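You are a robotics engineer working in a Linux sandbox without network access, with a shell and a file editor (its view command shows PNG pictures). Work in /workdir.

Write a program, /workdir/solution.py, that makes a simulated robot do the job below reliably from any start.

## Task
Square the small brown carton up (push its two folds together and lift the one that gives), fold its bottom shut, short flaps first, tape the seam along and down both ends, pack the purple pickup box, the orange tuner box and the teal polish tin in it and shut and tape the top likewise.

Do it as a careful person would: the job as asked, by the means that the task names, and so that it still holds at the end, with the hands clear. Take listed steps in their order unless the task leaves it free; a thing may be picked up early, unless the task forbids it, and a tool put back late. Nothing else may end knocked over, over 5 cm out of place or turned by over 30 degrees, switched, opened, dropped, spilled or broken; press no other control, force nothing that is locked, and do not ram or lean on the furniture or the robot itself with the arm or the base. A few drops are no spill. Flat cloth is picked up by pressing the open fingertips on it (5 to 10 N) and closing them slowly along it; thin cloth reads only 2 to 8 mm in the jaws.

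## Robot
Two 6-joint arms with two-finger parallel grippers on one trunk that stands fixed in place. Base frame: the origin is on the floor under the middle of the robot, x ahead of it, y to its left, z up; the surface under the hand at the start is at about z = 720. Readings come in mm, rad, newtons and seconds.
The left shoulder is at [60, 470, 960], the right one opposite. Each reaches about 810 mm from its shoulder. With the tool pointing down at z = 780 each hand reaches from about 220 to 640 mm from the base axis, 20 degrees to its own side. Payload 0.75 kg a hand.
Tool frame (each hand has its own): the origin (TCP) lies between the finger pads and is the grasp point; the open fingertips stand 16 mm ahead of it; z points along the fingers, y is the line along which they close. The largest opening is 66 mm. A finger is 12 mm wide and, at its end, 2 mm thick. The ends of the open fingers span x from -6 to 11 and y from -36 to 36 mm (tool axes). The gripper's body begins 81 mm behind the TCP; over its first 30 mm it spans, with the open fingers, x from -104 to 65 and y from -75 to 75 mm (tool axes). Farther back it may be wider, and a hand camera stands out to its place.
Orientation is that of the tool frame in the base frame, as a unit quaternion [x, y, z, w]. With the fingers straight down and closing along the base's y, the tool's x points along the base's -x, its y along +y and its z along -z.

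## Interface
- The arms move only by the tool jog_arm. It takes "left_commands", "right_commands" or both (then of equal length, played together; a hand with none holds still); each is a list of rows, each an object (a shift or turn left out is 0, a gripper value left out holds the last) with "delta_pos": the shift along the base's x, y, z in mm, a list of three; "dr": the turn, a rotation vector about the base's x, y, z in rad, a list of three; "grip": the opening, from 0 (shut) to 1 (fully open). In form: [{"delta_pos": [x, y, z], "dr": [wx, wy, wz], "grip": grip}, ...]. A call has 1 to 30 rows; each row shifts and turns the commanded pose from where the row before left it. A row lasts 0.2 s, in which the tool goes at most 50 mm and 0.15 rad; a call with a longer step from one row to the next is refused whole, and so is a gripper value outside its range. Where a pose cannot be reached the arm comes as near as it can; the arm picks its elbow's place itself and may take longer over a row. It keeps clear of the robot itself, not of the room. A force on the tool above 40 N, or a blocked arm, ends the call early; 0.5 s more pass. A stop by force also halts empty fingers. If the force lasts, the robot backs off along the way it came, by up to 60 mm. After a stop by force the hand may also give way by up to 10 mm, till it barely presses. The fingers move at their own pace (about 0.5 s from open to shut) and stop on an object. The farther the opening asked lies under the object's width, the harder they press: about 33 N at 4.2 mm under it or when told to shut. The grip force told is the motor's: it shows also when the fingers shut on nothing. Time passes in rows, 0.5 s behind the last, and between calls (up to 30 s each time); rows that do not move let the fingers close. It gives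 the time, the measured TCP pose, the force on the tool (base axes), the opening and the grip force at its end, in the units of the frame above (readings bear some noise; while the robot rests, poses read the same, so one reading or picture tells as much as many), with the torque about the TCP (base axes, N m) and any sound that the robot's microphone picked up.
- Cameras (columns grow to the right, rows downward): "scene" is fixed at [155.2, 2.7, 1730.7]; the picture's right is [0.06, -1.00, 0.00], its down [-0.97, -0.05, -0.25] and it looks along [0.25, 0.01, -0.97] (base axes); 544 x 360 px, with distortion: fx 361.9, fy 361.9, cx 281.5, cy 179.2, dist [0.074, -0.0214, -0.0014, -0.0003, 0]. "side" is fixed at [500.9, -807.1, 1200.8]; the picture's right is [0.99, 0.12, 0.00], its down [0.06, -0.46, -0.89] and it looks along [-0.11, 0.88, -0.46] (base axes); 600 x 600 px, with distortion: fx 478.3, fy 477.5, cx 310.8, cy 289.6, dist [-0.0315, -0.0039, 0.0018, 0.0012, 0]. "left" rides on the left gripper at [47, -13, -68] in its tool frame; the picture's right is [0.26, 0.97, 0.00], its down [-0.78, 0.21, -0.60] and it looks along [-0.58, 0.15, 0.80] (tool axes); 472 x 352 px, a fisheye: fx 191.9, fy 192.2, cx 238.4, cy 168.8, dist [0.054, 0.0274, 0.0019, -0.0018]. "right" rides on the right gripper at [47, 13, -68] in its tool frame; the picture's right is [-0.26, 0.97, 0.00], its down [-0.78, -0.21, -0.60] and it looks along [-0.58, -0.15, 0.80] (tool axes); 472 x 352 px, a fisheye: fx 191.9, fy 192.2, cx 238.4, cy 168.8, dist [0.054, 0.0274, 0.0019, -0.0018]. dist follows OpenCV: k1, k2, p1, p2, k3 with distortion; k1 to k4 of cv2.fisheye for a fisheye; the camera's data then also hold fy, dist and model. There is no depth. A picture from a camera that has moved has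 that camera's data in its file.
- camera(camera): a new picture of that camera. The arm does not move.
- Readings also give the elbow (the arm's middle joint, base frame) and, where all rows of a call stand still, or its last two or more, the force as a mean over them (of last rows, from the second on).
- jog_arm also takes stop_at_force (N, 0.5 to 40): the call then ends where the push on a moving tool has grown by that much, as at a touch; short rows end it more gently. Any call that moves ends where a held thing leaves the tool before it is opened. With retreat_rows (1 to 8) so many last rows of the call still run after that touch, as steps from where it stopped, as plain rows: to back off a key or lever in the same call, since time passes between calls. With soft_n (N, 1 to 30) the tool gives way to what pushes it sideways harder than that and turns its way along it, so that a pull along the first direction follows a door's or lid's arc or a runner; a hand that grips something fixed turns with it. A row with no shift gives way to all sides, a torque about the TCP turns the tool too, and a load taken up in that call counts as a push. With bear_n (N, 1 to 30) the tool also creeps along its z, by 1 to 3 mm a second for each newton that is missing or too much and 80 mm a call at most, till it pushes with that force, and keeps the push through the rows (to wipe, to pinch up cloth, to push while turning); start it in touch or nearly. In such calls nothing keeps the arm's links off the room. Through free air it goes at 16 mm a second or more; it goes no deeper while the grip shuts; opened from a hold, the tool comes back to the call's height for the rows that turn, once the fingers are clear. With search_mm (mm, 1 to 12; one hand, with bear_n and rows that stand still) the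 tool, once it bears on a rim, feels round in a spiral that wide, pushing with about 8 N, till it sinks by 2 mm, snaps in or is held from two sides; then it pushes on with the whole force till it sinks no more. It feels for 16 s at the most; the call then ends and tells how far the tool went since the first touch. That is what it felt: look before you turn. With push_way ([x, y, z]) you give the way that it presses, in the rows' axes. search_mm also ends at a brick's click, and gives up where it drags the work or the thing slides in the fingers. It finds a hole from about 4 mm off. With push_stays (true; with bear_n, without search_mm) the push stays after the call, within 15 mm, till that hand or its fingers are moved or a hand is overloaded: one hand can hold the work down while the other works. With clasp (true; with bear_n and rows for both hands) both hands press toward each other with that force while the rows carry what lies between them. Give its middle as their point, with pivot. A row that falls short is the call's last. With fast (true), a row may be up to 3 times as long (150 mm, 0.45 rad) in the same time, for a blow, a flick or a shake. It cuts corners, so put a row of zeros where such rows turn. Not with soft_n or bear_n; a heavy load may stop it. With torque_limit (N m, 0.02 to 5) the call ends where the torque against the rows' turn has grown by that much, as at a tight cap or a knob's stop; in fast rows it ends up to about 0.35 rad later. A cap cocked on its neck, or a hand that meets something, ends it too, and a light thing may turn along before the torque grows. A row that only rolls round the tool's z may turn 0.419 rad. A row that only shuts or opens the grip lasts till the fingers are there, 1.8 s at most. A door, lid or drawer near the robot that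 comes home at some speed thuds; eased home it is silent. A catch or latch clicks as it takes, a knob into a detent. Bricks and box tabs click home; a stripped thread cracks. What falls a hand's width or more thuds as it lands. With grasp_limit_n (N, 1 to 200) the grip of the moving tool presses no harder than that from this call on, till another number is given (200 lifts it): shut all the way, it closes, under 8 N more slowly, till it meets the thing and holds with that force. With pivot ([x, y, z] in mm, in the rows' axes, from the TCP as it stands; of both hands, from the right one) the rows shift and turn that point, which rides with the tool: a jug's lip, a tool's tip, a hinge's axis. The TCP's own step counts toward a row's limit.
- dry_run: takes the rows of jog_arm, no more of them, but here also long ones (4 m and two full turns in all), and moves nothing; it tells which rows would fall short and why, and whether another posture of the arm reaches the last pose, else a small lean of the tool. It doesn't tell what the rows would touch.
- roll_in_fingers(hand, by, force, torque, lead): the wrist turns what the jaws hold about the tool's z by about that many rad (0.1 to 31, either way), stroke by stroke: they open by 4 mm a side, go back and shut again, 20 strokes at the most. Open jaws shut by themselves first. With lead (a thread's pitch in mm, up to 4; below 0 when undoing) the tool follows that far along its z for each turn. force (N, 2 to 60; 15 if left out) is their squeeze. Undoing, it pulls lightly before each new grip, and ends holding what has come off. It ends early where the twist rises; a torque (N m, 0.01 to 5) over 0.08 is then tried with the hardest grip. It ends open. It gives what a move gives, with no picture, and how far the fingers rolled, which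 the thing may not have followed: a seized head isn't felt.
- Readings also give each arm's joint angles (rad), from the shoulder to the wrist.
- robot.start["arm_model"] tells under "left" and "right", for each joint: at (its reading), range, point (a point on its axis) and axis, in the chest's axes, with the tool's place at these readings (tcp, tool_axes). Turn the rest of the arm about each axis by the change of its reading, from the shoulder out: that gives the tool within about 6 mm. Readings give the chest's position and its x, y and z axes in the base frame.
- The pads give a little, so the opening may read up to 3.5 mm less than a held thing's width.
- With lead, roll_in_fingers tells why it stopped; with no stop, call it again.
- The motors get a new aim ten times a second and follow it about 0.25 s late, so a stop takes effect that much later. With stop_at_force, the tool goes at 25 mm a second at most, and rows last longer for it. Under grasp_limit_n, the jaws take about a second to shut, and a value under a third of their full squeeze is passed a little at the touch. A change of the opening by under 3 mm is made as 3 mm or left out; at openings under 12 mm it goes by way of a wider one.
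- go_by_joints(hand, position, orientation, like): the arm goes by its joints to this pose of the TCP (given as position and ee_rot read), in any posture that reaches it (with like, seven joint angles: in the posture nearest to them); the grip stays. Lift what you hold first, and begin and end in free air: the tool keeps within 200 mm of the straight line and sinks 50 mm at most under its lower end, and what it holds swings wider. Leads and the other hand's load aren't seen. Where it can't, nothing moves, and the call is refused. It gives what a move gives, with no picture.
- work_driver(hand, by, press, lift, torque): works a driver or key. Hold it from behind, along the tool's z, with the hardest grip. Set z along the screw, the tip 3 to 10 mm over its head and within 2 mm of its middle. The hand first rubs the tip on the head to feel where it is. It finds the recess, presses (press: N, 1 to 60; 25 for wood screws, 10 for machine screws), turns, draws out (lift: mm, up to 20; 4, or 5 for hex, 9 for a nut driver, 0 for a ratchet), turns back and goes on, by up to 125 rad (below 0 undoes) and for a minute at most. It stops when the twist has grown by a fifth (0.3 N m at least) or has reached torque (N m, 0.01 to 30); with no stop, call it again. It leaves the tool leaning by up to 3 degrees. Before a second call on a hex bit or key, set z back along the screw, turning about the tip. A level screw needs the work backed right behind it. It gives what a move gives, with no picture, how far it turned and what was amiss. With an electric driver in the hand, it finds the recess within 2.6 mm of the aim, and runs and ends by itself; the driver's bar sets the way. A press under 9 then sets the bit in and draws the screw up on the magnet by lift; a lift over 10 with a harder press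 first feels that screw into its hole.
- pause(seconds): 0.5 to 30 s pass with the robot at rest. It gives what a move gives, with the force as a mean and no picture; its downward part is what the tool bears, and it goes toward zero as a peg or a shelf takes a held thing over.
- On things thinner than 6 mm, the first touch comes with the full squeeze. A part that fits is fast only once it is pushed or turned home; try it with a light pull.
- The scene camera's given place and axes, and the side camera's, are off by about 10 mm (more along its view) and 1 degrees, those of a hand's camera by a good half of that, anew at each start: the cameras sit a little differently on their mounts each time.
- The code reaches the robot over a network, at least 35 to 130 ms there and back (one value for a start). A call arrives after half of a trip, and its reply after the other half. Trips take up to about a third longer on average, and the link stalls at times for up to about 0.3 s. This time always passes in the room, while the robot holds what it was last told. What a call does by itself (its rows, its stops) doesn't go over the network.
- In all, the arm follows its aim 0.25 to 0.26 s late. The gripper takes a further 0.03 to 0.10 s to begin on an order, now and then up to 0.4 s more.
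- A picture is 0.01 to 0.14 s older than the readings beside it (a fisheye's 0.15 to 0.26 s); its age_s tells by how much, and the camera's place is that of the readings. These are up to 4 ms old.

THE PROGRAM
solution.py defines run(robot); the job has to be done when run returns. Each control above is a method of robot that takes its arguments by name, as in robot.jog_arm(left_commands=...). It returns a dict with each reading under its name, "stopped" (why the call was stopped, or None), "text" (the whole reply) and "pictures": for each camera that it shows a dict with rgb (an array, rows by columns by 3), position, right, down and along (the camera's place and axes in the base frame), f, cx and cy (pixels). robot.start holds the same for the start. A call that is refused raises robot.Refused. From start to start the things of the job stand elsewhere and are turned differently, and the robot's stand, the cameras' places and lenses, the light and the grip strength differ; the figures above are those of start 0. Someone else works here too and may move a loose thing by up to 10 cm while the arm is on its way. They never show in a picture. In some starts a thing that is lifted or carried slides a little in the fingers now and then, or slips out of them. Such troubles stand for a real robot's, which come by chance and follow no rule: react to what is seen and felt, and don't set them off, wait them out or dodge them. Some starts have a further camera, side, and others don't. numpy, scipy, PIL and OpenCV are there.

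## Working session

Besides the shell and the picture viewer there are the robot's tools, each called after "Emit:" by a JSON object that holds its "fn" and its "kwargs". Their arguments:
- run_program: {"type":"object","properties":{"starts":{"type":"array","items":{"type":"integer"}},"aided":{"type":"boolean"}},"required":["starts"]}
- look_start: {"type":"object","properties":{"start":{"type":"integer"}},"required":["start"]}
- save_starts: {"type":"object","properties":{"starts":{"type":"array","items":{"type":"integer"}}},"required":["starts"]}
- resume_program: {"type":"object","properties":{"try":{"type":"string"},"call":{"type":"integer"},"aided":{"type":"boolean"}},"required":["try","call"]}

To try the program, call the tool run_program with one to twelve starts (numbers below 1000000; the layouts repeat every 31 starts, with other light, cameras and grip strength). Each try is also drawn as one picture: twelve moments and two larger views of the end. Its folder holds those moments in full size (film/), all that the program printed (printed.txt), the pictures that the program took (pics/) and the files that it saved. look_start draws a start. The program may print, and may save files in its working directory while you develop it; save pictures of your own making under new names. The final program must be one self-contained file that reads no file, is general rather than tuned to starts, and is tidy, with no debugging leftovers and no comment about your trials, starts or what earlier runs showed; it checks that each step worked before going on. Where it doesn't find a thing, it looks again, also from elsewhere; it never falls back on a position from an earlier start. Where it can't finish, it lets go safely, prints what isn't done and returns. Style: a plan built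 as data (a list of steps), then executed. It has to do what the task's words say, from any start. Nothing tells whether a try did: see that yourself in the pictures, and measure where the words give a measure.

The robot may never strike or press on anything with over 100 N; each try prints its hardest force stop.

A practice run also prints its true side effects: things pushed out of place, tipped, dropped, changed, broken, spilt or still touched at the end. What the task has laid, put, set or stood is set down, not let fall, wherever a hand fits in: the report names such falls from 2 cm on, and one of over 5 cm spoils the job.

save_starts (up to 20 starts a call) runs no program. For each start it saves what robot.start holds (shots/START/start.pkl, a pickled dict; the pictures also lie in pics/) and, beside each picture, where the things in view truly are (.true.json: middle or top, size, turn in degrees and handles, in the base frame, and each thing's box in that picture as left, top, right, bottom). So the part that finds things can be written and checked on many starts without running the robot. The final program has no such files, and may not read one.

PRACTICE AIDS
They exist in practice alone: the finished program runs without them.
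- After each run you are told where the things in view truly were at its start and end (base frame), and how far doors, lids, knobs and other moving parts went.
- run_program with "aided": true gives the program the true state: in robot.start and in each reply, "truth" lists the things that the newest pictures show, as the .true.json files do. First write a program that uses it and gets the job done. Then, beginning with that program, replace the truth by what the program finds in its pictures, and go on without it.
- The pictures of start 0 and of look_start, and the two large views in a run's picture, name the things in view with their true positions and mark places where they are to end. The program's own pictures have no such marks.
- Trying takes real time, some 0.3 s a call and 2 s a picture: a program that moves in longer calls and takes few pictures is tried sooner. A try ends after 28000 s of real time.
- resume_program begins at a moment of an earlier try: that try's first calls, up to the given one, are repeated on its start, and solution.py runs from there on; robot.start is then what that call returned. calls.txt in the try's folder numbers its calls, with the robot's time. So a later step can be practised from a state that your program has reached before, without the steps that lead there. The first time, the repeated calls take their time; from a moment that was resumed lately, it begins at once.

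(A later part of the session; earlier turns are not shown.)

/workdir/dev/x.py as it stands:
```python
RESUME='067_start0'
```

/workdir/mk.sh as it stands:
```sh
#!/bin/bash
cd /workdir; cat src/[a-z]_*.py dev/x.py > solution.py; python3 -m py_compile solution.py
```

```bash
cd /workdir && cat src/g_square.py src/h_flaps.py
```

```text
# ---------------------------------------------------------------------------------------------------------------------
# Squaring the carton up and standing it on end
# ---------------------------------------------------------------------------------------------------------------------
WORK = (385, -135, -57)
PUSH = 18
OPENING = [(8, PUSH), (14, PUSH), (20, 15), (30, 10), (38, 7), *((angle, 5) for angle in range(45, 121, 5)), (125, 6), (131, 7)]


def squeezing(fold, way, angle, widest, push):
    """Both hands at the folds of the lying carton, which stands open by the angle and has been open by the widest."""
    share, rise = np.interp(widest, (40, 100), (0, 1)), 0.75 * max(0, angle - 90)
    hinge = at_height(fold, TABLE) + way * (LONG + 45 * share)
    near = hinge - LONG * (way * cosd(rise) - Z * sind(rise))
    far = hinge + Z * 2 + SHORT * (way * cosd(angle - rise) + Z * sind(angle - rise))
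    force = unit(far - near) * push
    backstop = aim(azimuth(way), np.interp(widest, (40, 75, 125), (18, 40, 44)))
    lifter = aim(azimuth(-way), np.interp(angle, (45, 90, 125), (24, 52, 62)))
    return (Pose.touching(near - way * 12 + Z * min(4, 20 * share), backstop, TIP_LOW, 40,
                          force * 0.75 - Z * 14 * (widest <= 40 and push > 0)),
            Pose.touching(far, lifter, TIP_HIGH, 40, -force))


def opening_paths(job, carton):
    way = carton.axes[:, 0]
    fold = carton.at(-1, -1) - way * 9
    first = squeezing(fold, way, carton.shear, carton.shear, 0)
    stages = [squeezing(fold, way, angle, angle, push) for angle, push in ((2, PUSH), (40, 7), (75, 5), (100, 5), (131, 7))]
    return job.both([(first[0] + Z * 60, first[1] + (way * 18 + Z * 60)), *stages, squeezing(fold, way, 60, 131, 0)])


def raising(carton, dip=48):
    """The right hand's way to a pinch on the lying carton's short bottom flap, and on with it till it stands."""
    out, goal = carton.axes[:, 2], standing_carton(*WORK, BOTTOM).moved([0, 0, 180])
    x, z = out * sind(dip) - carton.slant * cosd(dip), -out * cosd(dip) - carton.slant * sind(dip)
    pinch = Pose(carton.hinge(RIGHT, BOTTOM)[0] + out * (FLAP - 22) - carton.slant * 12, np.column_stack([x, np.cross(z, x), z]), 40)
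    whole = turn_between(carton.axes, goal.axes)
    stages = [replace(carton, middle=carton.middle + Z * 60)] + [
        replace(carton, middle=at_height(carton.middle + (goal.middle - carton.middle) * share, TABLE + 185),
                axes=rotation(whole * share) @ carton.axes) for share in np.linspace(0, 1, 7)[1:]]
    return [pinch + (Z * 40 - z * 66), pinch + -z * 60, pinch] + [carton.holding(pinch, stage) for stage in [*stages, goal]]


def opening_effort(job, carton):
    tube = carton.moved([*carton.axes[:2, 0] * 36, 0]).sheared(82)
    return (job.effort(opening_paths(job, carton), 'carton') + job.effort({job.right: raising(tube)}, 'carton') / 2
            + lack(room_for(carton, job.obstacles('carton')), 25) + lack(room_for(tube, [PLATE, *job.obstacles('carton')]), 25))


def dragging(job, carton, goal):
    """Poses that press on the flat carton and slide it to the goal. One hand can shift it; a turn takes two."""
    whole = wrap(goal.yaw - carton.yaw)
    off_axis = 116 - whole / 2 - carton.yaw
    reach = 1 / max(abs(cosd(off_axis)) / 155, abs(sind(off_axis)) / 102)
    spokes = {job.left: (0, reach, 12), job.right: (180, 100, 10)} if abs(whole) > 1 else {job.right: (94, 0, 0)}
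    paths = {hand: [] for hand in spokes}
    for share, (hand, (offset, radius, tilt)) in product(np.linspace(0, 1, 5), spokes.items()):
        spoke = 116 + offset + whole * (share - 0.5)
        point = carton.middle + (goal.middle - carton.middle) * share + heading(spoke) * radius
        paths[hand].append(Pose.touching(at_height(point, TABLE + 9), aim(spoke + 180, tilt), TIP_LOW, JAWS, -Z * 8))
    return {hand: [replace(path[0] + Z * 50, force=(0, 0, 0)), *path] for hand, path in paths.items()}


def drag(job, goal):
    paths = dragging(job, job.carton, goal)
    for hand, path in paths.items():
        job.reach(hand, path, 'carton')
    job.check('carton')
    job.settle({hand: path[0] + -Z * 36 for hand, path in paths.items()})
    for hand, path in paths.items():
        job.feel(hand, path[1])
    job.settle({hand: path[1:] for hand, path in paths.items()}, within=4, speed=45, spin=14)
    sh(job, 'slid to %s %d' % (goal.middle.round(), goal.yaw), *paths)
    job.release(*paths)
    job.shift({hand: Z * 50 for hand in paths})
    job.see('carton', goal)


def lay_out(job):
    """Slide the flat carton to where both hands have room to square it up."""
    def placed(place, yaw):
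        return job.carton.placed(vec(*place[:2], 0), yaw)

    def turning_effort(place):
        room = min(room_for(placed(place, yaw + needed * share), job.obstacles('carton')) for share in np.linspace(0, 1, 7))
        return (job.effort(dragging(job, placed(place, yaw), placed(place, yaw + stroke)), 'carton') + lack(room, 20)
                + norm(place - job.carton.middle[:2]) / 400)

    least, best = minimise(lambda values: opening_effort(job, placed(values, values[2])),
                           range(385, 480, 30), range(-240, -90, 35), range(-100, -50, 15))
    log('  best', best, round(least, 2), 'now', round(opening_effort(job, job.carton), 2))
    for _ in range(14):
        yaw, needed = job.carton.yaw, wrap(best[2] - job.carton.yaw)
        stroke = np.clip(needed, -45, 45)
        if not job.carton.flat or opening_effort(job, job.carton) < least + 0.15:
            return
        if abs(needed) < 4:
            if norm(job.carton.middle[:2] - best[:2]) < 8:
                return
            drag(job, placed(best, yaw))
        elif needed == stroke and job.effort(dragging(job, job.carton, placed(best, best[2])), 'carton') < 0.6:
            drag(job, placed(best, best[2]))
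        else:
            cost, hub = minimise(turning_effort, range(300, 440, 40), range(-220, -80, 40))
            drag(job, placed(hub, yaw + stroke * (norm(job.carton.middle[:2] - hub) < 16 or turning_effort(job.carton.middle[:2]) < cost + 0.3)))
    raise Trouble('the flat carton does not slide as it should')


def square_up(job):
    """Push the two folds together, lift the right one and bend the walls so far over that they stay open."""
    left, right = job.hands
    if job.carton.shear > 62:
        return
    lay_out(job)
    for hand, path in opening_paths(job, job.carton).items():
        job.reach(hand, path, 'carton')
    carton = job.check('carton', left, right)
    way, start = carton.axes[:, 0], 2 if carton.flat else carton.shear
    fold = carton.at(-1, -1) - way * 9
    backstop, lifter = squeezing(fold, way, start, min(start, 40), 0)
    job.settle({left: backstop + Z * 11, right: lifter + (way * 18 + Z * 9)})
    job.feel(left, backstop)
    if carton.flat:
        job.feel(right, lifter + (way * 18 - Z * 1.6))
        job.move({right: lifter + way * 18}, speed=15)
        sh(job, 'down %s %s' % (left.bias, right.bias), left, right)
        for push in (0.1, 4, 11, PUSH, PUSH):
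            job.move(job.both([squeezing(fold, way, 2, 2, push)]), speed=20)
            off = right.at.p - right.goal.p
            sh(job, 'ramp', left, right)
            if left.at.p[2] > left.goal.p[2] + 5 or norm(left.at.p - left.goal.p) > 20:
                raise Trouble('the left fingers have slipped over the fold')
            right.learn(way * (off @ way))
            right.sag = right.sag - Z * np.clip(off[2] / 2, -2, 2)
    for part in (OPENING[:2], OPENING[2:5], OPENING[5:14], OPENING[14:]):
        job.move(job.both([squeezing(fold, way, angle, angle, push) for angle, push in [(start, 0)] * (not carton.flat) + part if angle >= start]), speed=40)
        sh(job, 'th%d' % part[-1][0], left, right)
    job.wait(9)
    job.move(job.both([squeezing(fold, way, angle, 131, max(0, angle - 70) / 18) for angle in range(125, 59, -5)]), speed=50)
    job.shift({left: Z * 6 - way * 10, right: way * 50})
    job.shift({left: Z * 150 - way * 30, right: Z * 60})
    job.things['carton'] = tube = carton.moved([*way[:2] * 36, 0]).sheared(80)
    if job.see('carton', tube, tube.sheared(55), tube.sheared(30), tube.sheared(2)).shear <= 62:
        raise Trouble('the carton has not opened')


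def stand_up(job):
    """Pinch a bottom flap and stand the carton on its top flaps."""
    hand = job.right
    job.reach(hand, raising(job.carton), 'carton')
    _, before, pinch, *carry, end = raising(job.check('carton', hand))
    job.settle({hand: [before, pinch]}, speed=70)
    job.grasp(hand, 'flap', 0.3, 8)
    sh(job, 'pinched', hand)
    job.move({hand: carry[0]}, speed=70)
    job.settle({hand: [*carry[1:], end + Z * 12]}, speed=110, spin=28)
    sh(job, 'low', hand)
    job.move({hand: end}, speed=20)
    job.let_go(hand, 36)
    sh(job, 'down', hand)
    job.shift({hand: -end.R[:, 2] * 80}, speed=80)
    job.things['carton'] = stood = standing_carton(*WORK, BOTTOM)
    job.see('carton', *(stood.sheared(shear) for shear in (76, 64, 88)))


def cornering(carton, hand, tilt, back=0, push=0):
    """Open fingers astride an upright edge: the far left one for the left hand, the near right one for the right hand."""
    along = carton.axes[:, 0] * hand.side
    across = np.cross(along, Z)
    corner = carton.middle - along * (LONG / 2 + CARD) - across * (SHORT / 2 + CARD) - Z * 12
    return Pose.touching(corner + unit(along + across) * (20 - back), aim(azimuth(along + across), tilt), TIP_HIGH, 40,
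                         unit(along * LONG + across * SHORT) * push)


def bring(job, x, y, yaw):
    """Slide the standing carton to a place between both hands, unless it is near enough."""
    def path(carton, hand, tilt):
        stroke = np.clip(yaw - carton.yaw, -30, 30)
        stages = [carton.moved(np.r_[(x, y) - carton.middle[:2], stroke] * share) for share in (0, 0.5, 1)]
        return [cornering(carton, hand, tilt, 50) + Z * 60, cornering(carton, hand, tilt, 34), cornering(carton, hand, tilt, 3),
                *(cornering(stage, hand, tilt, 0, 4) for stage in stages), cornering(stages[-1], hand, tilt, 45)]

    for _ in range(5):
        if norm(job.carton.middle[:2] - (x, y)) < 14 and abs(yaw - job.carton.yaw) < 4:
            return
        tilts, start = {}, job.carton
        for hand in job.hands:
            tilts[hand] = min((52, 44, 60, 36), key=lambda tilt: round(job.effort({hand: path(start, hand, tilt)}, 'carton'), 1))
            job.reach(hand, path(start, hand, tilts[hand]), 'carton')
        carton = job.check('carton')
        _, ready, near, *stages, back = zip(*(path(carton, hand, tilts[hand]) for hand in job.hands))
        job.settle(job.both([ready]))
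        job.move(job.both([near]), speed=40)
        sh(job, 'near', *job.hands)
        job.move(job.both(stages), speed=35, spin=10)
        sh(job, 'shoved', *job.hands)
        job.release(*job.hands)
        job.move(job.both([back, [pose + Z * 60 for pose in back]]), speed=80)
        job.see('carton', carton.placed(vec(x, y, 0), carton.yaw + np.clip(yaw - carton.yaw, -30, 30)))
    raise Trouble('the carton does not slide into place')


# ---------------------------------------------------------------------------------------------------------------------
# Folding the upper flaps of the standing carton
# ---------------------------------------------------------------------------------------------------------------------
HANDED = 1
STANCES = list(product((0, -8, 8), (54, 48, 60)))


def pinching(carton, wall, roll, bend):
    """The hand's pose with a short flap, bent so far, between its fingers."""
    hinge, out = carton.hinge(wall)
    return Pose(hinge + Z * (FLAP - 20), aim(azimuth(out) + roll, 0)).turned(np.cross(out, Z), bend, hinge)


def set_in_place(job, goal, wall=RIGHT, bend=0):
    """Carry the carton by a short flap to the goal, then bend that flap in while turning its wall square."""
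    def path(carton, roll):
        first = carton.bends[carton.upper_end, wall]
        pinch, end = (pinching(place, wall, roll, first) for place in (carton, goal.sheared(carton.shear)))
        bent = [pinching(goal.sheared(shear), wall, roll, angle)
                for shear, angle in np.linspace((carton.shear, first), (95, bend), 5)[1:] if bend]
        return [replace(pinch + -pinch.R[:, 2] * 60, gap=36), pinch, pinch + Z * 14, end + Z * 14, end, *bent]

    hand = job.right
    roll = min((90, -90), key=lambda roll: job.effort({hand: path(job.carton, roll)}, 'carton'))
    job.reach(hand, path(job.carton, roll), 'carton')
    above, pinch, lifted, over, down, *bent = path(job.check('carton', hand), roll)
    job.settle({hand: above.toward(pinch, 0.25)}, speed=70)
    job.move({hand: pinch}, speed=60)
    job.grasp(hand, 'flap', 0.3, 8)
    job.settle({hand: [lifted, over]}, speed=60, spin=20)
    job.move({hand: down}, speed=25)
    sh(job, 'down', hand)
    if bend:
        job.move({hand: bent}, spin=16)
        job.wait(3)
        sh(job, 'bent', hand)
        job.move({hand: pinching(goal.sheared(92), wall, roll, bend * 0.55)}, spin=18)
    job.let_go(hand, 40)
    job.shift({hand: -hand.at.R[:, 2] * 80}, speed=80)
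    bends = job.carton.bends[job.carton.upper_end].copy()
    bends[wall] = max(bends[wall], bend * 0.55)
    job.see('carton', *(goal.bent(*bends).sheared(shear) for shear in ((88, 79) if bend else (90,))))


def from_end(carton, hand, stance, depth, side, height, roll=0, gap=0, force=(0, 0, 0)):
    """A hand that reaches in from its own end of the carton, swerved and tilted by the stance.

    Its inner fingertip lies so far in from that end, in from the hand's own long flap, and above the hinges."""
    along = carton.axes[:, 0] * hand.side
    inward = np.cross(Z, along) * HANDED
    R = aim(azimuth(along) + stance[0], stance[1])
    point = carton.middle + along * (depth - LONG / 2) + inward * (side - SHORT / 2) + Z * (LONG_HINGE + height)
    return Pose.touching(point, turn(np.cross(Z, inward), roll) @ R, TIP + Y * np.sign(R[:, 1] @ inward) * gap / 2, gap,
                         along * force[0] + inward * force[1] - Z * force[2])


def short_push(carton, hand, stance):
    creased = carton.bends[carton.upper_end, LEFT if hand.side > 0 else RIGHT] > 15
    arc = [from_end(carton, hand, stance, 45 * sind(bend) - 5 * cosd(bend), 70, 45 * cosd(bend) + 7 * sind(bend) - 3.5,
                    force=(push * cosd(bend), 0, push * sind(bend)))
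           for bend, push in (*zip((0, 15, 30), (0, 0, 1) if creased else (3, 6, 5)), (50, 2), (70, 3), (90, 4), (104, 4))]
    return [from_end(carton, hand, stance, -35, 70, 90), from_end(carton, hand, stance, -25, 70, 42), *arc,
            from_end(carton, hand, stance, 5, 70, 45), from_end(carton, hand, stance, -35, 70, 90)]


def forking(carton, hand, stance):
    """Open fingers astride a long flap: the inner one holds the short flap down, the outer one rolls the long flap over."""
    def on_rim(roll, gap, side, push):
        pose = from_end(carton, hand, stance, 38, side, 0, roll, gap, (0, push, 14))
        finger = gripper_parts(gap, hand.side)[0 if pose.contact[1] > 0 else 1] @ pose.R.T + pose.p - pose.point()
        tips, roots, along = finger[:4], finger[8:12], carton.axes[:, 0] * hand.side
        share = (-38 - tips @ along) / ((roots - tips) @ along)
        return pose + -Z * ((tips + (roots - tips) * share[:, None])[:, 2].min() + 2)

    return [from_end(carton, hand, stance, *place, gap=JAWS) for place in ((-35, 34, 90), (-25, 34, 36), (20, 34, 30))] + [
        on_rim(*stage) for stage in ((0, 66, 34, 0), (22, 66, 35, 1), (36, 64, 37, 4), (46, 57, 39, 5), (54, 46, 42, 4),
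                                     (58, 35, 44, 3), (61, 22, 46, 2), (56, 60, 42, 0))] + [
        from_end(carton, hand, stance, depth, 42, height, 56, 60) for depth, height in ((38, 9), (-30, 14), (-40, 70))]


def long_push(carton, hand, stance):
    stance = (stance[0], stance[1] - 8)
    arc = [from_end(carton, hand, stance, 100, 46 * sind(bend) - 4 * cosd(bend), 46 * cosd(bend) + 7 * sind(bend),
                    force=(0, push * cosd(bend), push * sind(bend)))
           for bend, push in ((15, 0), (30, 2), (45, 4), (60, 5), (75, 6), (90, 8))]
    return [from_end(carton, hand, stance, 70, -20, 120), from_end(carton, hand, stance, 100, -12, 55), *arc,
            from_end(carton, hand, stance, 100, 5, 60), from_end(carton, hand, stance, 60, -10, 130)]


def take_stance(job, moves):
    """Bring both hands to where they can best make the moves, and give their paths after a last look."""
    stances = {}
    for hand in job.hands:
        stances[hand] = min(STANCES, key=lambda stance: job.effort({hand: moves(job.carton, hand, stance)}, 'carton')
                            + STANCES.index(stance) / 50)
        job.reach(hand, moves(job.carton, hand, stances[hand]), 'carton')
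    log('  stances', *stances.values())
    carton = job.check('carton', *job.hands)
    return list(zip(*(moves(carton, hand, stances[hand]) for hand in job.hands)))


def follow(job, pairs, bearing=False, **options):
    """Move both hands on, then make up for how far each has been pushed aside. Bearing hands find their own height."""
    job.move(job.both(pairs), **options)
    sh(job, '', *job.hands)
    for hand in job.hands:
        hand.sag = hand.sag - np.clip(at_height(hand.miss, 0) * 0.4, -3, 3)
        if bearing:
            hand.learn(Z * np.clip(hand.miss[2], -5, 5))


def fold_short_flaps(job):
    for wall in RIGHT, LEFT:
        if job.carton.upper_end == BOTTOM and (job.carton.bends[BOTTOM, wall] < 18 or job.carton.shear < 80):
            set_in_place(job, standing_carton(*WORK, BOTTOM), wall, 51)
    if abs(job.carton.shear - 90) > 10:
        raise Trouble('the walls do not stand square')
    _, ready, *arc, back, clear = take_stance(job, short_push)
    job.settle(job.both([ready]))
    follow(job, arc[:3], speed=25)
    follow(job, arc[3:5], speed=30)
    follow(job, arc[5:], speed=30)
    job.wait(4)
    job.release(*job.hands)
    job.move(job.both([back, clear]), speed=80)
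    bends = job.see('carton', job.carton.bent(0, 58, 0, 58)).bends[job.carton.upper_end]
    if min(bends[[LEFT, RIGHT]]) < 42:
        raise Trouble('a short flap has not stayed folded')


def fold_long_flaps(job):
    if min(job.carton.bends[job.carton.upper_end, [FRONT, BACK]]) < 27:
        _, ready, over, down, *rolls, eased, loose, out, clear = take_stance(job, forking)
        job.settle(job.both([ready]))
        job.move(job.both([over]), speed=50)
        sags = [hand.sag for hand in job.hands]
        for pair in [down, *rolls]:
            follow(job, [pair], bearing=True, speed=35, spin=20)
        job.wait(5)
        job.left.sag, job.right.sag = sags
        job.move(job.both([eased]), speed=30)
        sh(job, 'eased', *job.hands)
        job.move(job.both([loose]), speed=30)
        sh(job, 'loose', *job.hands)
        job.move(job.both([out, clear]), speed=60)
        job.see('carton', *(job.carton.bent(*bends) for bends in ((33, 84, 33, 84), (15, 70, 15, 70))))
    _, ready, *arc, back, clear = take_stance(job, long_push)
    job.settle(job.both([ready]))
    for part in (arc[:2], arc[2:4], arc[4:]):
        follow(job, part, speed=30)
    job.wait(5)
    job.release(*job.hands)
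    job.move(job.both([back, clear]), speed=80)
    bends = job.see('carton', *(job.carton.bent(*bends) for bends in ((54, 87, 54, 87), (30, 80, 30, 80)))).bends[job.carton.upper_end]
    if min(bends[[FRONT, BACK]]) < 42:
        raise Trouble('a long flap has not stayed folded')
```

```bash
cd /workdir && cat src/i_tape.py src/y_plan.py src/z_dev.py
```

```text
# ---------------------------------------------------------------------------------------------------------------------
# Taping. The gun runs from the right end to the left one, held from the near side.
# ---------------------------------------------------------------------------------------------------------------------
TAPING = (388, -148, -49)
PITCH, STEEP, GRIP_STIFFNESS = 40, 56, 6000
ON_TOP, ON_END = 11.5, LONG / 2 + CARD + 12

# Stages of the roller: along the seam, above the flaps, the gun's lean ahead, and the push ahead and down.
READY = [(-190, 50, -10), (-150, 22, -15)]
FIRST_END = [(-140, -58, -15), (-ON_END - 4, -58, -15), (-ON_END, -58, -15, 8), (-ON_END, -20, -15, 8), (-ON_END, -4, -12, 6)]
FIRST_HALF = [(-116, 8, -8, 3, 4), (-108, ON_TOP, -4, 2, 6), (-60, ON_TOP, 0, 2, 6), (-12, ON_TOP, 0, 2, 6)]
SECOND_HALF = [(40, ON_TOP, 10, 2, 6), (70, ON_TOP, 28, 2, 6), (88, ON_TOP, 45, 1, 6), (104, ON_TOP, 53, 1, 5)]
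CORNER = [(114, 10, 53, 1, 2), (130, 0, 53, 1), (130, -8, 53, 1)]
SECOND_END = [(ON_END, -8, 54, -3), (ON_END, -8, 54, -8), (ON_END, -35, 54, -8, 1), (ON_END, -62, 48, -8, 1)]
CUT = [(ON_END, -62, 41, -7), (ON_END, -61, 34, -7), (ON_END + 3, -60, 26, -6)]
AWAY = [(160, -50, 25), (160, 60, 20)]


def held_gun(pitch):
    """The gun in the tool's axes, pitched so far toward the fingertips."""
    axes = np.column_stack([vec(cosd(pitch), 0, sind(pitch)), -Y, vec(sind(pitch), 0, -cosd(pitch))])
    return Gun(-axes @ Gun.GRIP, axes)


def twisted(held, R, force, sign=1):
    """The held gun as the pads let it yield to its weight and to a push of the roller."""
    moment = np.cross(held.point(*Gun.ROLL), R.T @ -Z * held.weight) + np.cross(held.point(*Gun.ROLLER), R.T @ -force)
    return held.moved(np.r_[np.zeros(5), sign * np.degrees(moment @ held.axes[:, 2] / GRIP_STIFFNESS)])


def rolling(carton, held, along, height, lean, ahead=0, down=0):
    travel = -carton.axes[:, 0]
    u, w = -Z * cosd(lean) - travel * sind(lean), Z * sind(lean) - travel * cosd(lean)
    axes, force = np.column_stack([u, w, np.cross(u, w)]), travel * ahead - Z * down
    gun = twisted(held, axes @ held.axes.T, force)
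    return Pose.touching(carton.middle + Z * (LONG_HINGE + CARD / 2 + height) + travel * along, axes @ gun.axes.T,
                         gun.point(*Gun.ROLLER), None, force)


def lifting(gun, pitch, twist):
    """The hand's way down to the handle, and up with it while the roller's end stays on the table."""
    def raised(steep):
        axes = flat @ turn(Y, steep)
        return Pose(gun.point(*Gun.GRIP) + (flat - axes) @ vec(199, 0, -21), axes @ held_gun(min(steep, pitch)).axes.T)

    flat = turn(Z, twist) @ gun.axes
    return [replace(raised(0) + Z * 110, gap=52), *map(raised, (0, 12, 24, 36, 46, STEEP))]


def carrying(low, ready, held, sense):
    """From the gun's home to the carton, keeping it so steep that it does not pivot in the fingers."""
    before, after = (azimuth(pose.R @ held.axes[:, 2]) for pose in (low, ready))
    whole, hub = (after - before) % 360 - 360 * (sense < 0), ready.p - vec(0, 70, 0)
    start = low + Z * 80
    return [replace(start.turned(Z, whole * share, start.p), p=start.p + (hub - start.p) * (share, share, share ** 0.5))
            for share in np.linspace(0, 1, 7)] + [ready]


def fetching(job, gun, held, twist, sense):
    lift = lifting(gun, 90 - np.degrees(np.arccos(held.axes[2, 0])), twist)
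    return lift + carrying(lift[-1], rolling(job.carton, held, *READY[0]), held, sense)


def best_fetch(job, gun):
    """The twist of the hand against the handle, and the sense in which the wrist then rolls."""
    def cost(choice):
        path = fetching(job, gun, held_gun(PITCH), *choice)
        path += [rolling(job.carton, held_gun(PITCH), *stage) for stage in READY + FIRST_END[:1] + CORNER[:1]]
        room = job.right.track(in_step({job.right: path}, 200, 50)[job.right], False)[1]
        return lack(room, 0.09) + abs(choice[0]) / 30

    return min(product(range(-16, 17, 2), (1, -1)), key=cost)


def holding_down(carton, along, aside, stance, gap):
    """The left hand's way onto the shut flaps, so far along the seam and toward the far side."""
    travel = -carton.axes[:, 0]
    point = carton.middle + Z * (LONG_HINGE + CARD / 2) + travel * along + np.cross(travel, Z) * aside
    pose = Pose.touching(point, aim(carton.yaw + stance[0], *stance[1:]), TIP_LOW, gap)
    return [pose + Z * (25 if aside else 62), replace(pose, force=-Z * 6), replace(pose, force=-Z * 18)]


def take_gun(job):
    """Lift the handle in a light grip till the gun has its pitch, then hold it fast and bring it to the carton."""
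    hand, held, gun = job.right, held_gun(PITCH), job.things['gun']
    twist, sense = best_fetch(job, gun)
    job.reach(hand, fetching(job, gun, held, twist, sense), 'gun')
    twist += gun.yaw - job.check('gun', hand).yaw
    _, grip, *path = fetching(job, job.things['gun'], held, twist, sense)
    job.settle({hand: grip + Z * 8}, speed=70)
    job.feel(hand, grip + -Z * 5)
    job.move({hand: grip}, speed=20)
    job.grasp(hand, 'gun', 14, 30, 15)
    rg(job, 'grasped %s %s' % (twist, sense))
    del job.things['gun']
    hand.held = held
    job.settle({hand: path[:6]}, speed=60, spin=15)
    rg(job, 'raised')
    job.grasp(hand, 'gun', 14, 30)
    job.move({hand: path[6:]}, spin=30)
    rg(job, 'ready')


def put_gun_back(job):
    hand, travel = job.right, -job.carton.axes[:, 0]
    above, *lift = fetching(job, job.gun_home, hand.held, *best_fetch(job, job.gun_home))
    over = lift[-1] + travel * ((hand.goal.point(hand.held.point(*Gun.ROLLER)) - lift[-1].point()) @ travel)
    job.move({hand: [over, *lift[:6:-1], lift[6] + Z * 10]}, spin=30)
    job.settle({hand: lift[6] + Z * 3}, speed=30)
    rg(job, 'over home')
    job.grip({hand: 0}, grasp_limit_n=15)
    job.move({hand: lift[5:0:-1]}, speed=50, spin=14)
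    hand.held = None
    job.settle({hand: lift[0]}, speed=25)
    rg(job, 'down')
    job.let_go(hand, 52)
    job.move({hand: above}, speed=90)
    job.things['gun'] = job.gun_home
    job.see('gun')


def look_at_gun(job):
    """See how the gun sits in the hand while it hangs free."""
    hand = job.right
    job.things['gun'] = twisted(hand.held, hand.at.R, np.zeros(3)).carried(hand.at)
    seen = job.look('gun', job.views(job.left))
    hand.held = twisted(job.things.pop('gun').within(hand.at), hand.at.R, np.zeros(3), -1)
    return seen


def hold_down(job, along, aside, stances, gap, stages):
    """Press the left fingers on the flaps, clear of the right hand and the gun at the stages."""
    left, right = job.hands
    busy = right.track([rolling(job.carton, right.held, *stage) for stage in stages], False)[0]
    boxes = job.obstacles('carton') + [box for q in busy for box in right.boxes(q)]
    stance = min(stances, key=lambda stance: round(strain(left, holding_down(job.carton, along, aside, stance, gap), boxes)[0], 1))
    job.reach(left, holding_down(job.carton, along, aside, stance, gap), 'carton')
    above, *press = holding_down(job.carton if aside else job.check('carton', left), along, aside, stance, gap)
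    job.settle({left: above})
    job.move({left: press}, speed=35)
    sh(job, 'held %s' % (stance,), left)
    job.things['carton'] = job.carton.bent(90, 90, 90, 90)


def tape_seam(job):
    left, right = job.hands

    def roll(stages, speed=30, move=job.move):
        for stage in stages:
            move({right: rolling(job.carton, right.held, *stage)}, speed=speed, spin=14)
            rg(job, stage)

    bring(job, *TAPING)
    take_gun(job)
    hold_down(job, 40, 0, [(0, 42), (0, 38), (0, 47)], JAWS, FIRST_HALF[-1:])
    roll(READY[1:], 80, job.settle)
    job.check('carton', left)
    look_at_gun(job)
    roll(FIRST_END[:1], 60, job.settle)
    roll(FIRST_END[1:] + FIRST_HALF)
    job.views(left)
    job.release(left)
    job.shift({left: Z * 30 - job.carton.axes[:, 0] * 25}, speed=60)
    job.shift({left: np.cross(Z, job.carton.axes[:, 0]) * 110}, speed=90)
    hold_down(job, 10, 53, product((-45, -55, -35), (54, 48, 60), (-45, 0)), 0, FIRST_HALF[-1:] + SECOND_HALF + CUT[:1])
    roll(SECOND_HALF + CORNER)
    look_at_gun(job)
    roll(CORNER[-1:], move=job.settle)
    roll(SECOND_END)
    job.views(left)
    job.sounds = ''
    roll(CUT)
    log('  heard', job.sounds)
    roll(AWAY, 70)
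    job.release(left)
    job.shift({left: Z * 60})
    job.park(left)
    put_gun_back(job)
    job.see('carton')


# ---------------------------------------------------------------------------------------------------------------------
# The plan
# ---------------------------------------------------------------------------------------------------------------------
PLAN = [
    ('look round and calibrate', survey),
    ('square the carton up', square_up),
    ('stand it on end', stand_up),
    ('fold the short bottom flaps', fold_short_flaps),
    ('fold the long bottom flaps', fold_long_flaps),
    ('tape the bottom', tape_seam),
]


# ===== development harness =====
import builtins, glob, io, os, pickle, time, traceback
np.set_printoptions(precision=1, suppress=True, linewidth=200)
def log(*a):
    t = ' '.join(str(np.round(x, 1)) if isinstance(x, (float, np.floating)) else str(x) for x in a)
    t = re.sub(r'\s+', ' ', t).replace('[ ', '[').replace(' ]', ']'); t = re.sub(r'\.([\] ])', r'\1', t).replace('-0 ', '0 ').replace('-0]', '0]')
    with open('log.txt', 'a') as f: builtins.print(SPY.n, t, file=f)
print = log
class _P(pickle.Pickler):
    def persistent_id(s, o):
        if isinstance(o, Spy): return 'robot'
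        if isinstance(o, type) and globals().get(o.__name__) is o: return o.__name__
class _U(pickle.Unpickler):
    def persistent_load(s, i): return globals().get('SPY') if i == 'robot' else globals()[i]
def dumps(o): f = io.BytesIO(); _P(f).dump(o); return f.getvalue()
def loads(b): return _U(io.BytesIO(b)).load()
class Spy:
    def __init__(s, robot): s.r, s.n, s.truth, s.start, s.Refused, s.job, s.shots = robot, 0, {}, robot.start, robot.Refused, None, []; s.take(robot.start)
    def take(s, r):
        for t in r.get('truth') or []:
            k = t['name'].replace('small brown ', ''); old = s.truth.get(k)
            if old and 'centre' in t and not k.startswith('carton') and norm(vec(*t['centre']) - old['centre']) > 12 and getattr(s.job, 'handling', None) != k: s.moved = getattr(s, 'moved', []) + [(s.n, k)]
            s.truth[k] = dict(t, n=s.n)
    def __getattr__(s, name):
        if name not in ('jog_arm', 'camera', 'pause', 'go_by_joints'): raise AttributeError(name)
        def call(**k):
            try: r = getattr(s.r, name)(**k)
            except s.Refused as e: s.n += 1; log('  REFUSED', name, str(e)[:150]); raise
            s.n += 1; s.take(r)
            extra = [l for l in r['text'].split('\n') if l and not l.startswith(('clock', 'left_', 'right_', 'chest', 'left joints', 'right joints', 'stops so far', 'stopped in'))]
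            if name != 'camera' and (extra or r['stopped'] and 'as was asked' not in r['stopped']): log('  !', (r['stopped'] or '')[:110], ' '.join(extra)[:160])
            if name == 'camera' and s.job:
                pickle.dump((r['pictures'][k['camera']], s.truth, dumps(s.job.hands)), open('s%04d_%s.pkl' % (s.n, k['camera']), 'wb'))
            return r
        return call
NAMES = {'carton': 'carton', 'board': 'order board', 'purple box': 'purple pickup box', 'orange box': 'orange tuner box', 'tin': 'teal polish tin', 'gun': 'red tape gun'}
def true_carton(T, shear=90, still=False):
    ALL = T
    T = {k[7:]: t for k, t in T.items() if k.startswith('carton ') and 'pivot' in t}
    n = max(t.get('n', 0) for t in T.values()); T = {k: t for k, t in T.items() if t.get('n', 0) == n or still}
    th = [180 - t['now'] if k == 'back wall' else t['now'] for k, t in T.items() if k.endswith('wall')]
    m = Carton(vec(0, 0, 0), np.eye(3), th[0] if th else shear, np.zeros((2, 4))); A, B = [], []; g = m.slant; o = np.cross(g, Z)
    for k, t in T.items():
        w = k.split()
        if w[1] == 'wall': p, ax = m.at(*{'right': (1, -1), 'back': (1, 1), 'left': (-1, 1)}[w[0]]), Z
        else:
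            e = 1 if w[1] == 'bottom' else -1; m.bends[(e + 1) // 2, ['front', 'right', 'back', 'left'].index(w[0])] = t['now']
            p, ax = {'front': (m.at(0, -1, e * 50.5) - Y * 1.7, -X), 'back': (m.at(0, 1, e * 50.5) + Y * 1.7, X), 'right': (m.at(1, 0, e * 47) + o * 1.7, -g), 'left': (m.at(-1, 0, e * 47) - o * 1.7, g)}[w[0]]; ax = ax * e
        A += [p - ax * 30, p + ax * 30]; B += [vec(*t['pivot']) - vec(*t['axis']) * 30, vec(*t['pivot']) + vec(*t['axis']) * 30]
    A, B = np.array(A), np.array(B)
    if np.linalg.svd(A - A.mean(0))[1][1] < 10: return true_carton(ALL, shear, True) if not still else m
    R = Rotation.align_vectors(B - B.mean(0), A - A.mean(0))[0].as_matrix()
    if abs(R[2, 2]) > 0.7 and R[:, 0] @ heading(-55) < 0: return Carton(B.mean(0) - R @ A.mean(0), R * (-1, -1, 1), m.shear, np.roll(m.bends, 2, 1))
    return Carton(B.mean(0) - R @ A.mean(0), R, m.shear, m.bends)
def true_things(t):
    out = {'carton': true_carton(t, still=True)}
    for k, o in {**goods(), 'board': Block(vec(0, 0, TABLE + 4.5), np.eye(3), vec(150, 290, 9), 'any'), 'gun': Gun(vec(0, 0, TABLE + 29), np.eye(3))}.items():
        if NAMES[k] in t: out[k] = o.placed(vec(*t[NAMES[k]]['centre']), t[NAMES[k]]['yaw'])
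    return out

def gauge(job, p=None):
    if not hasattr(job, 'shift0'):
        T = true_things(SPY.truth); ks = [k for k in ('carton', 'board') if k in T]; job.shift0 = np.mean([(job.things[k].middle - T[k].middle) * (1, 1, 0) for k in ks[:1]], 0)
    return job.shift0
def truth_of(job, name):
    if name == 'carton': t = true_carton(SPY.truth, job.carton.shear)
    else:
        T = SPY.truth[NAMES[name]]; t = job.things[name].placed(vec(*T['centre']), T['yaw']); t.middle[2] = T['centre'][2]; t.tilt = T['tilt']
    t.middle = t.middle + getattr(job, 'shift0', 0); return t
def told(c):
    tip = np.degrees(np.arccos(np.abs(c.axes[2]).max()))
    return 'C%s d%.0f%s th%.0f%s' % (c.middle.round().astype(int), c.yaw, ' tip%.0f' % tip if tip > 1.5 else '', c.shear, ''.join(' %s%s' % (n, b.round().astype(int)) for n, b in zip('TB', c.bends) if np.abs(b).max() > 2.5 and b.min() < 87))
def sh(job, tag='', *hands):
    log(tag, *['%s e%s f%s%s' % (h.name[0], (h.at.p - h.goal.p).round(), h.force.round(), ' o%.0f' % h.gap if h.gap < 65 else '') for h in hands], told(truth_of(job, 'carton')) if SPY.truth else '')
def gun_true(t, guess):
    from scipy.optimize import least_squares
    c = vec(*t['centre']); hv = vec(*t['handles'][0]) - c
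    def res(r):
        R = guess @ rotation(r); u = R[:, 0]
        return np.r_[R @ vec(-93.8, -18.2, 0) - hv, np.degrees(np.arccos(np.clip(R[2, 2], -1, 1))) - t['tilt'], 2 * np.hypot(u[0], u[1]) * wrap(azimuth(u) - t['yaw']), (np.abs(R[2]) @ vec(307, 125, 58) - np.diff(t['foot_top_z'])) / 2, r / 100]
    return Gun(c, guess @ rotation(least_squares(res, np.zeros(3)).x))
def true_gun(job):
    h = job.right; g = gun_true(SPY.truth['red tape gun'], (h.held.carried(h.at) if h.held else job.things.get('gun', job.gun_home)).axes); return replace(g, middle=g.middle + job.shift0)
def rg(job, tag):
    if not SPY.truth: return log(tag)
    h = job.right; g = true_gun(job); c = truth_of(job, 'carton'); T = -at_height(c.axes[:, 0], 0); F = np.array([T, np.cross(T, Z), Z]); r = F @ (g.point(*Gun.ROLLER) - c.middle - Z * 52.3); G = g.within(h.at)
    e = turn_between(held_gun(PITCH).axes, G.axes) @ G.axes
    log(re.sub(r'\.\d+|,', '', str(tag)), 'R%s L%.0f t%.0f y%.0f' % (r.round(), np.degrees(np.arctan2(-g.axes[:, 0] @ T, -g.axes[2, 0])), np.degrees(g.axes[2, 2]), np.degrees(g.axes[:, 2] @ T)), 'in', (G.point(*Gun.GRIP) @ G.axes).round(), e.round(), 'e%s f%s o%.0f' % ((F @ h.miss).round(), (F @ h.force).round(), h.gap), 'C%s d%.0f' % (c.middle[:2].round(), c.yaw), c.bends[c.upper_end, ::2].round() if c.bends[c.upper_end, ::2].min() < 88 else '')
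def noted(job, name, found, result):
    if not SPY.truth or name != 'carton' and NAMES[name] not in SPY.truth: return log('  look', name, 'm%.2f n%d' % (result.match, result.count), told(found) if name == 'carton' else found.middle.round())
    if not hasattr(job, 'shift0'): return
    if name == 'gun' and job.right.held:
        t = true_gun(job); return log('  look gun m%.2f n%d' % (result.match, result.count), 'roller err', ((found.point(*Gun.ROLLER) - t.point(*Gun.ROLLER)) @ t.axes).round(), (turn_between(t.axes, found.axes) @ t.axes).round())
    t = truth_of(job, name); e = np.r_[(found.middle - t.middle)[:2], 0 if name == 'tin' else wrap(found.yaw - t.yaw, 180)]
    log('  look', name[:6], 'm%.2f n%d' % (result.match, result.count), 'err', e.round(), *(('th%.0f' % (found.shear - t.shear), '' if t.lying else (found.bends - t.bends)[t.upper_end].round(), told(t)) if name == 'carton' else ()))
Job.noted = noted
def run(robot):
    global SPY
    SPY = Spy(robot); job = SPY.job = Job(SPY); first = 0; marks = {}
    for f in glob.glob('/workdir/runs/%s/marks.pkl' % globals().get('RESUME', 'none')):
        for n, (k, blob, truth) in pickle.load(open(f, 'rb')).items():
            old = loads(blob)
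            if abs(old.reply['clock'] - robot.start['clock']) < 3 and all(norm(h.reading.p - g.reading.p) < 1 for h, g in zip(old.hands, job.hands)) and n:
                SPY.n, first, SPY.job, SPY.truth = n, k, old, {**truth, **{k: dict(t, n=n) for k, t in SPY.truth.items()}}; marks = {m: v for m, v in pickle.load(open(f, 'rb')).items() if m <= n}; log('resumed', f, k)
    job = SPY.job
    try:
        for k, (what, do, *arguments) in list(enumerate(PLAN))[first:globals().get('LAST')]:
            job.reply = {key: v for key, v in job.reply.items() if key != 'pictures'}; marks[SPY.n] = (k, dumps(job), dict(SPY.truth)); pickle.dump(marks, open('marks.pkl', 'wb'))
            t0 = time.process_time(); log('==', k, what, 't%d' % job.reply['clock'])
            (globals().get('attempt') if globals().get('RETRY') else lambda job, what, do, *a: do(job, *a))(job, what, do, *arguments)
            if k == 0 and SPY.truth:
                T = true_things(SPY.truth); gauge(job); log('  gauge', job.shift0, *[n[0] + str(np.r_[(t.middle - T[n].middle - job.shift0)[:2], 0 if n == 'tin' else wrap(t.yaw - T[n].yaw, 180)].round()) for n, t in job.things.items() if n in T])
        job.reply = {key: v for key, v in job.reply.items() if key != 'pictures'}; marks[SPY.n] = (k + 1, dumps(job), dict(SPY.truth)); pickle.dump(marks, open('marks.pkl', 'wb'))
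        log('== end t%d cpu%d' % (job.reply['clock'], time.process_time()), getattr(SPY, 'moved', ''))
    except Exception as e:
        log('FAILED', repr(e) if isinstance(e, Trouble) else traceback.format_exc()[-500:], [(f.name, f.lineno) for f in traceback.extract_tb(e.__traceback__)[2:5]], getattr(SPY, 'moved', '')); job.views(*job.hands); sh(job, '', *job.hands)
```

```bash
cd /workdir && echo "RESUME='068_start0'" > dev/x.py; ./mk.sh
```

```text
(no output)
```

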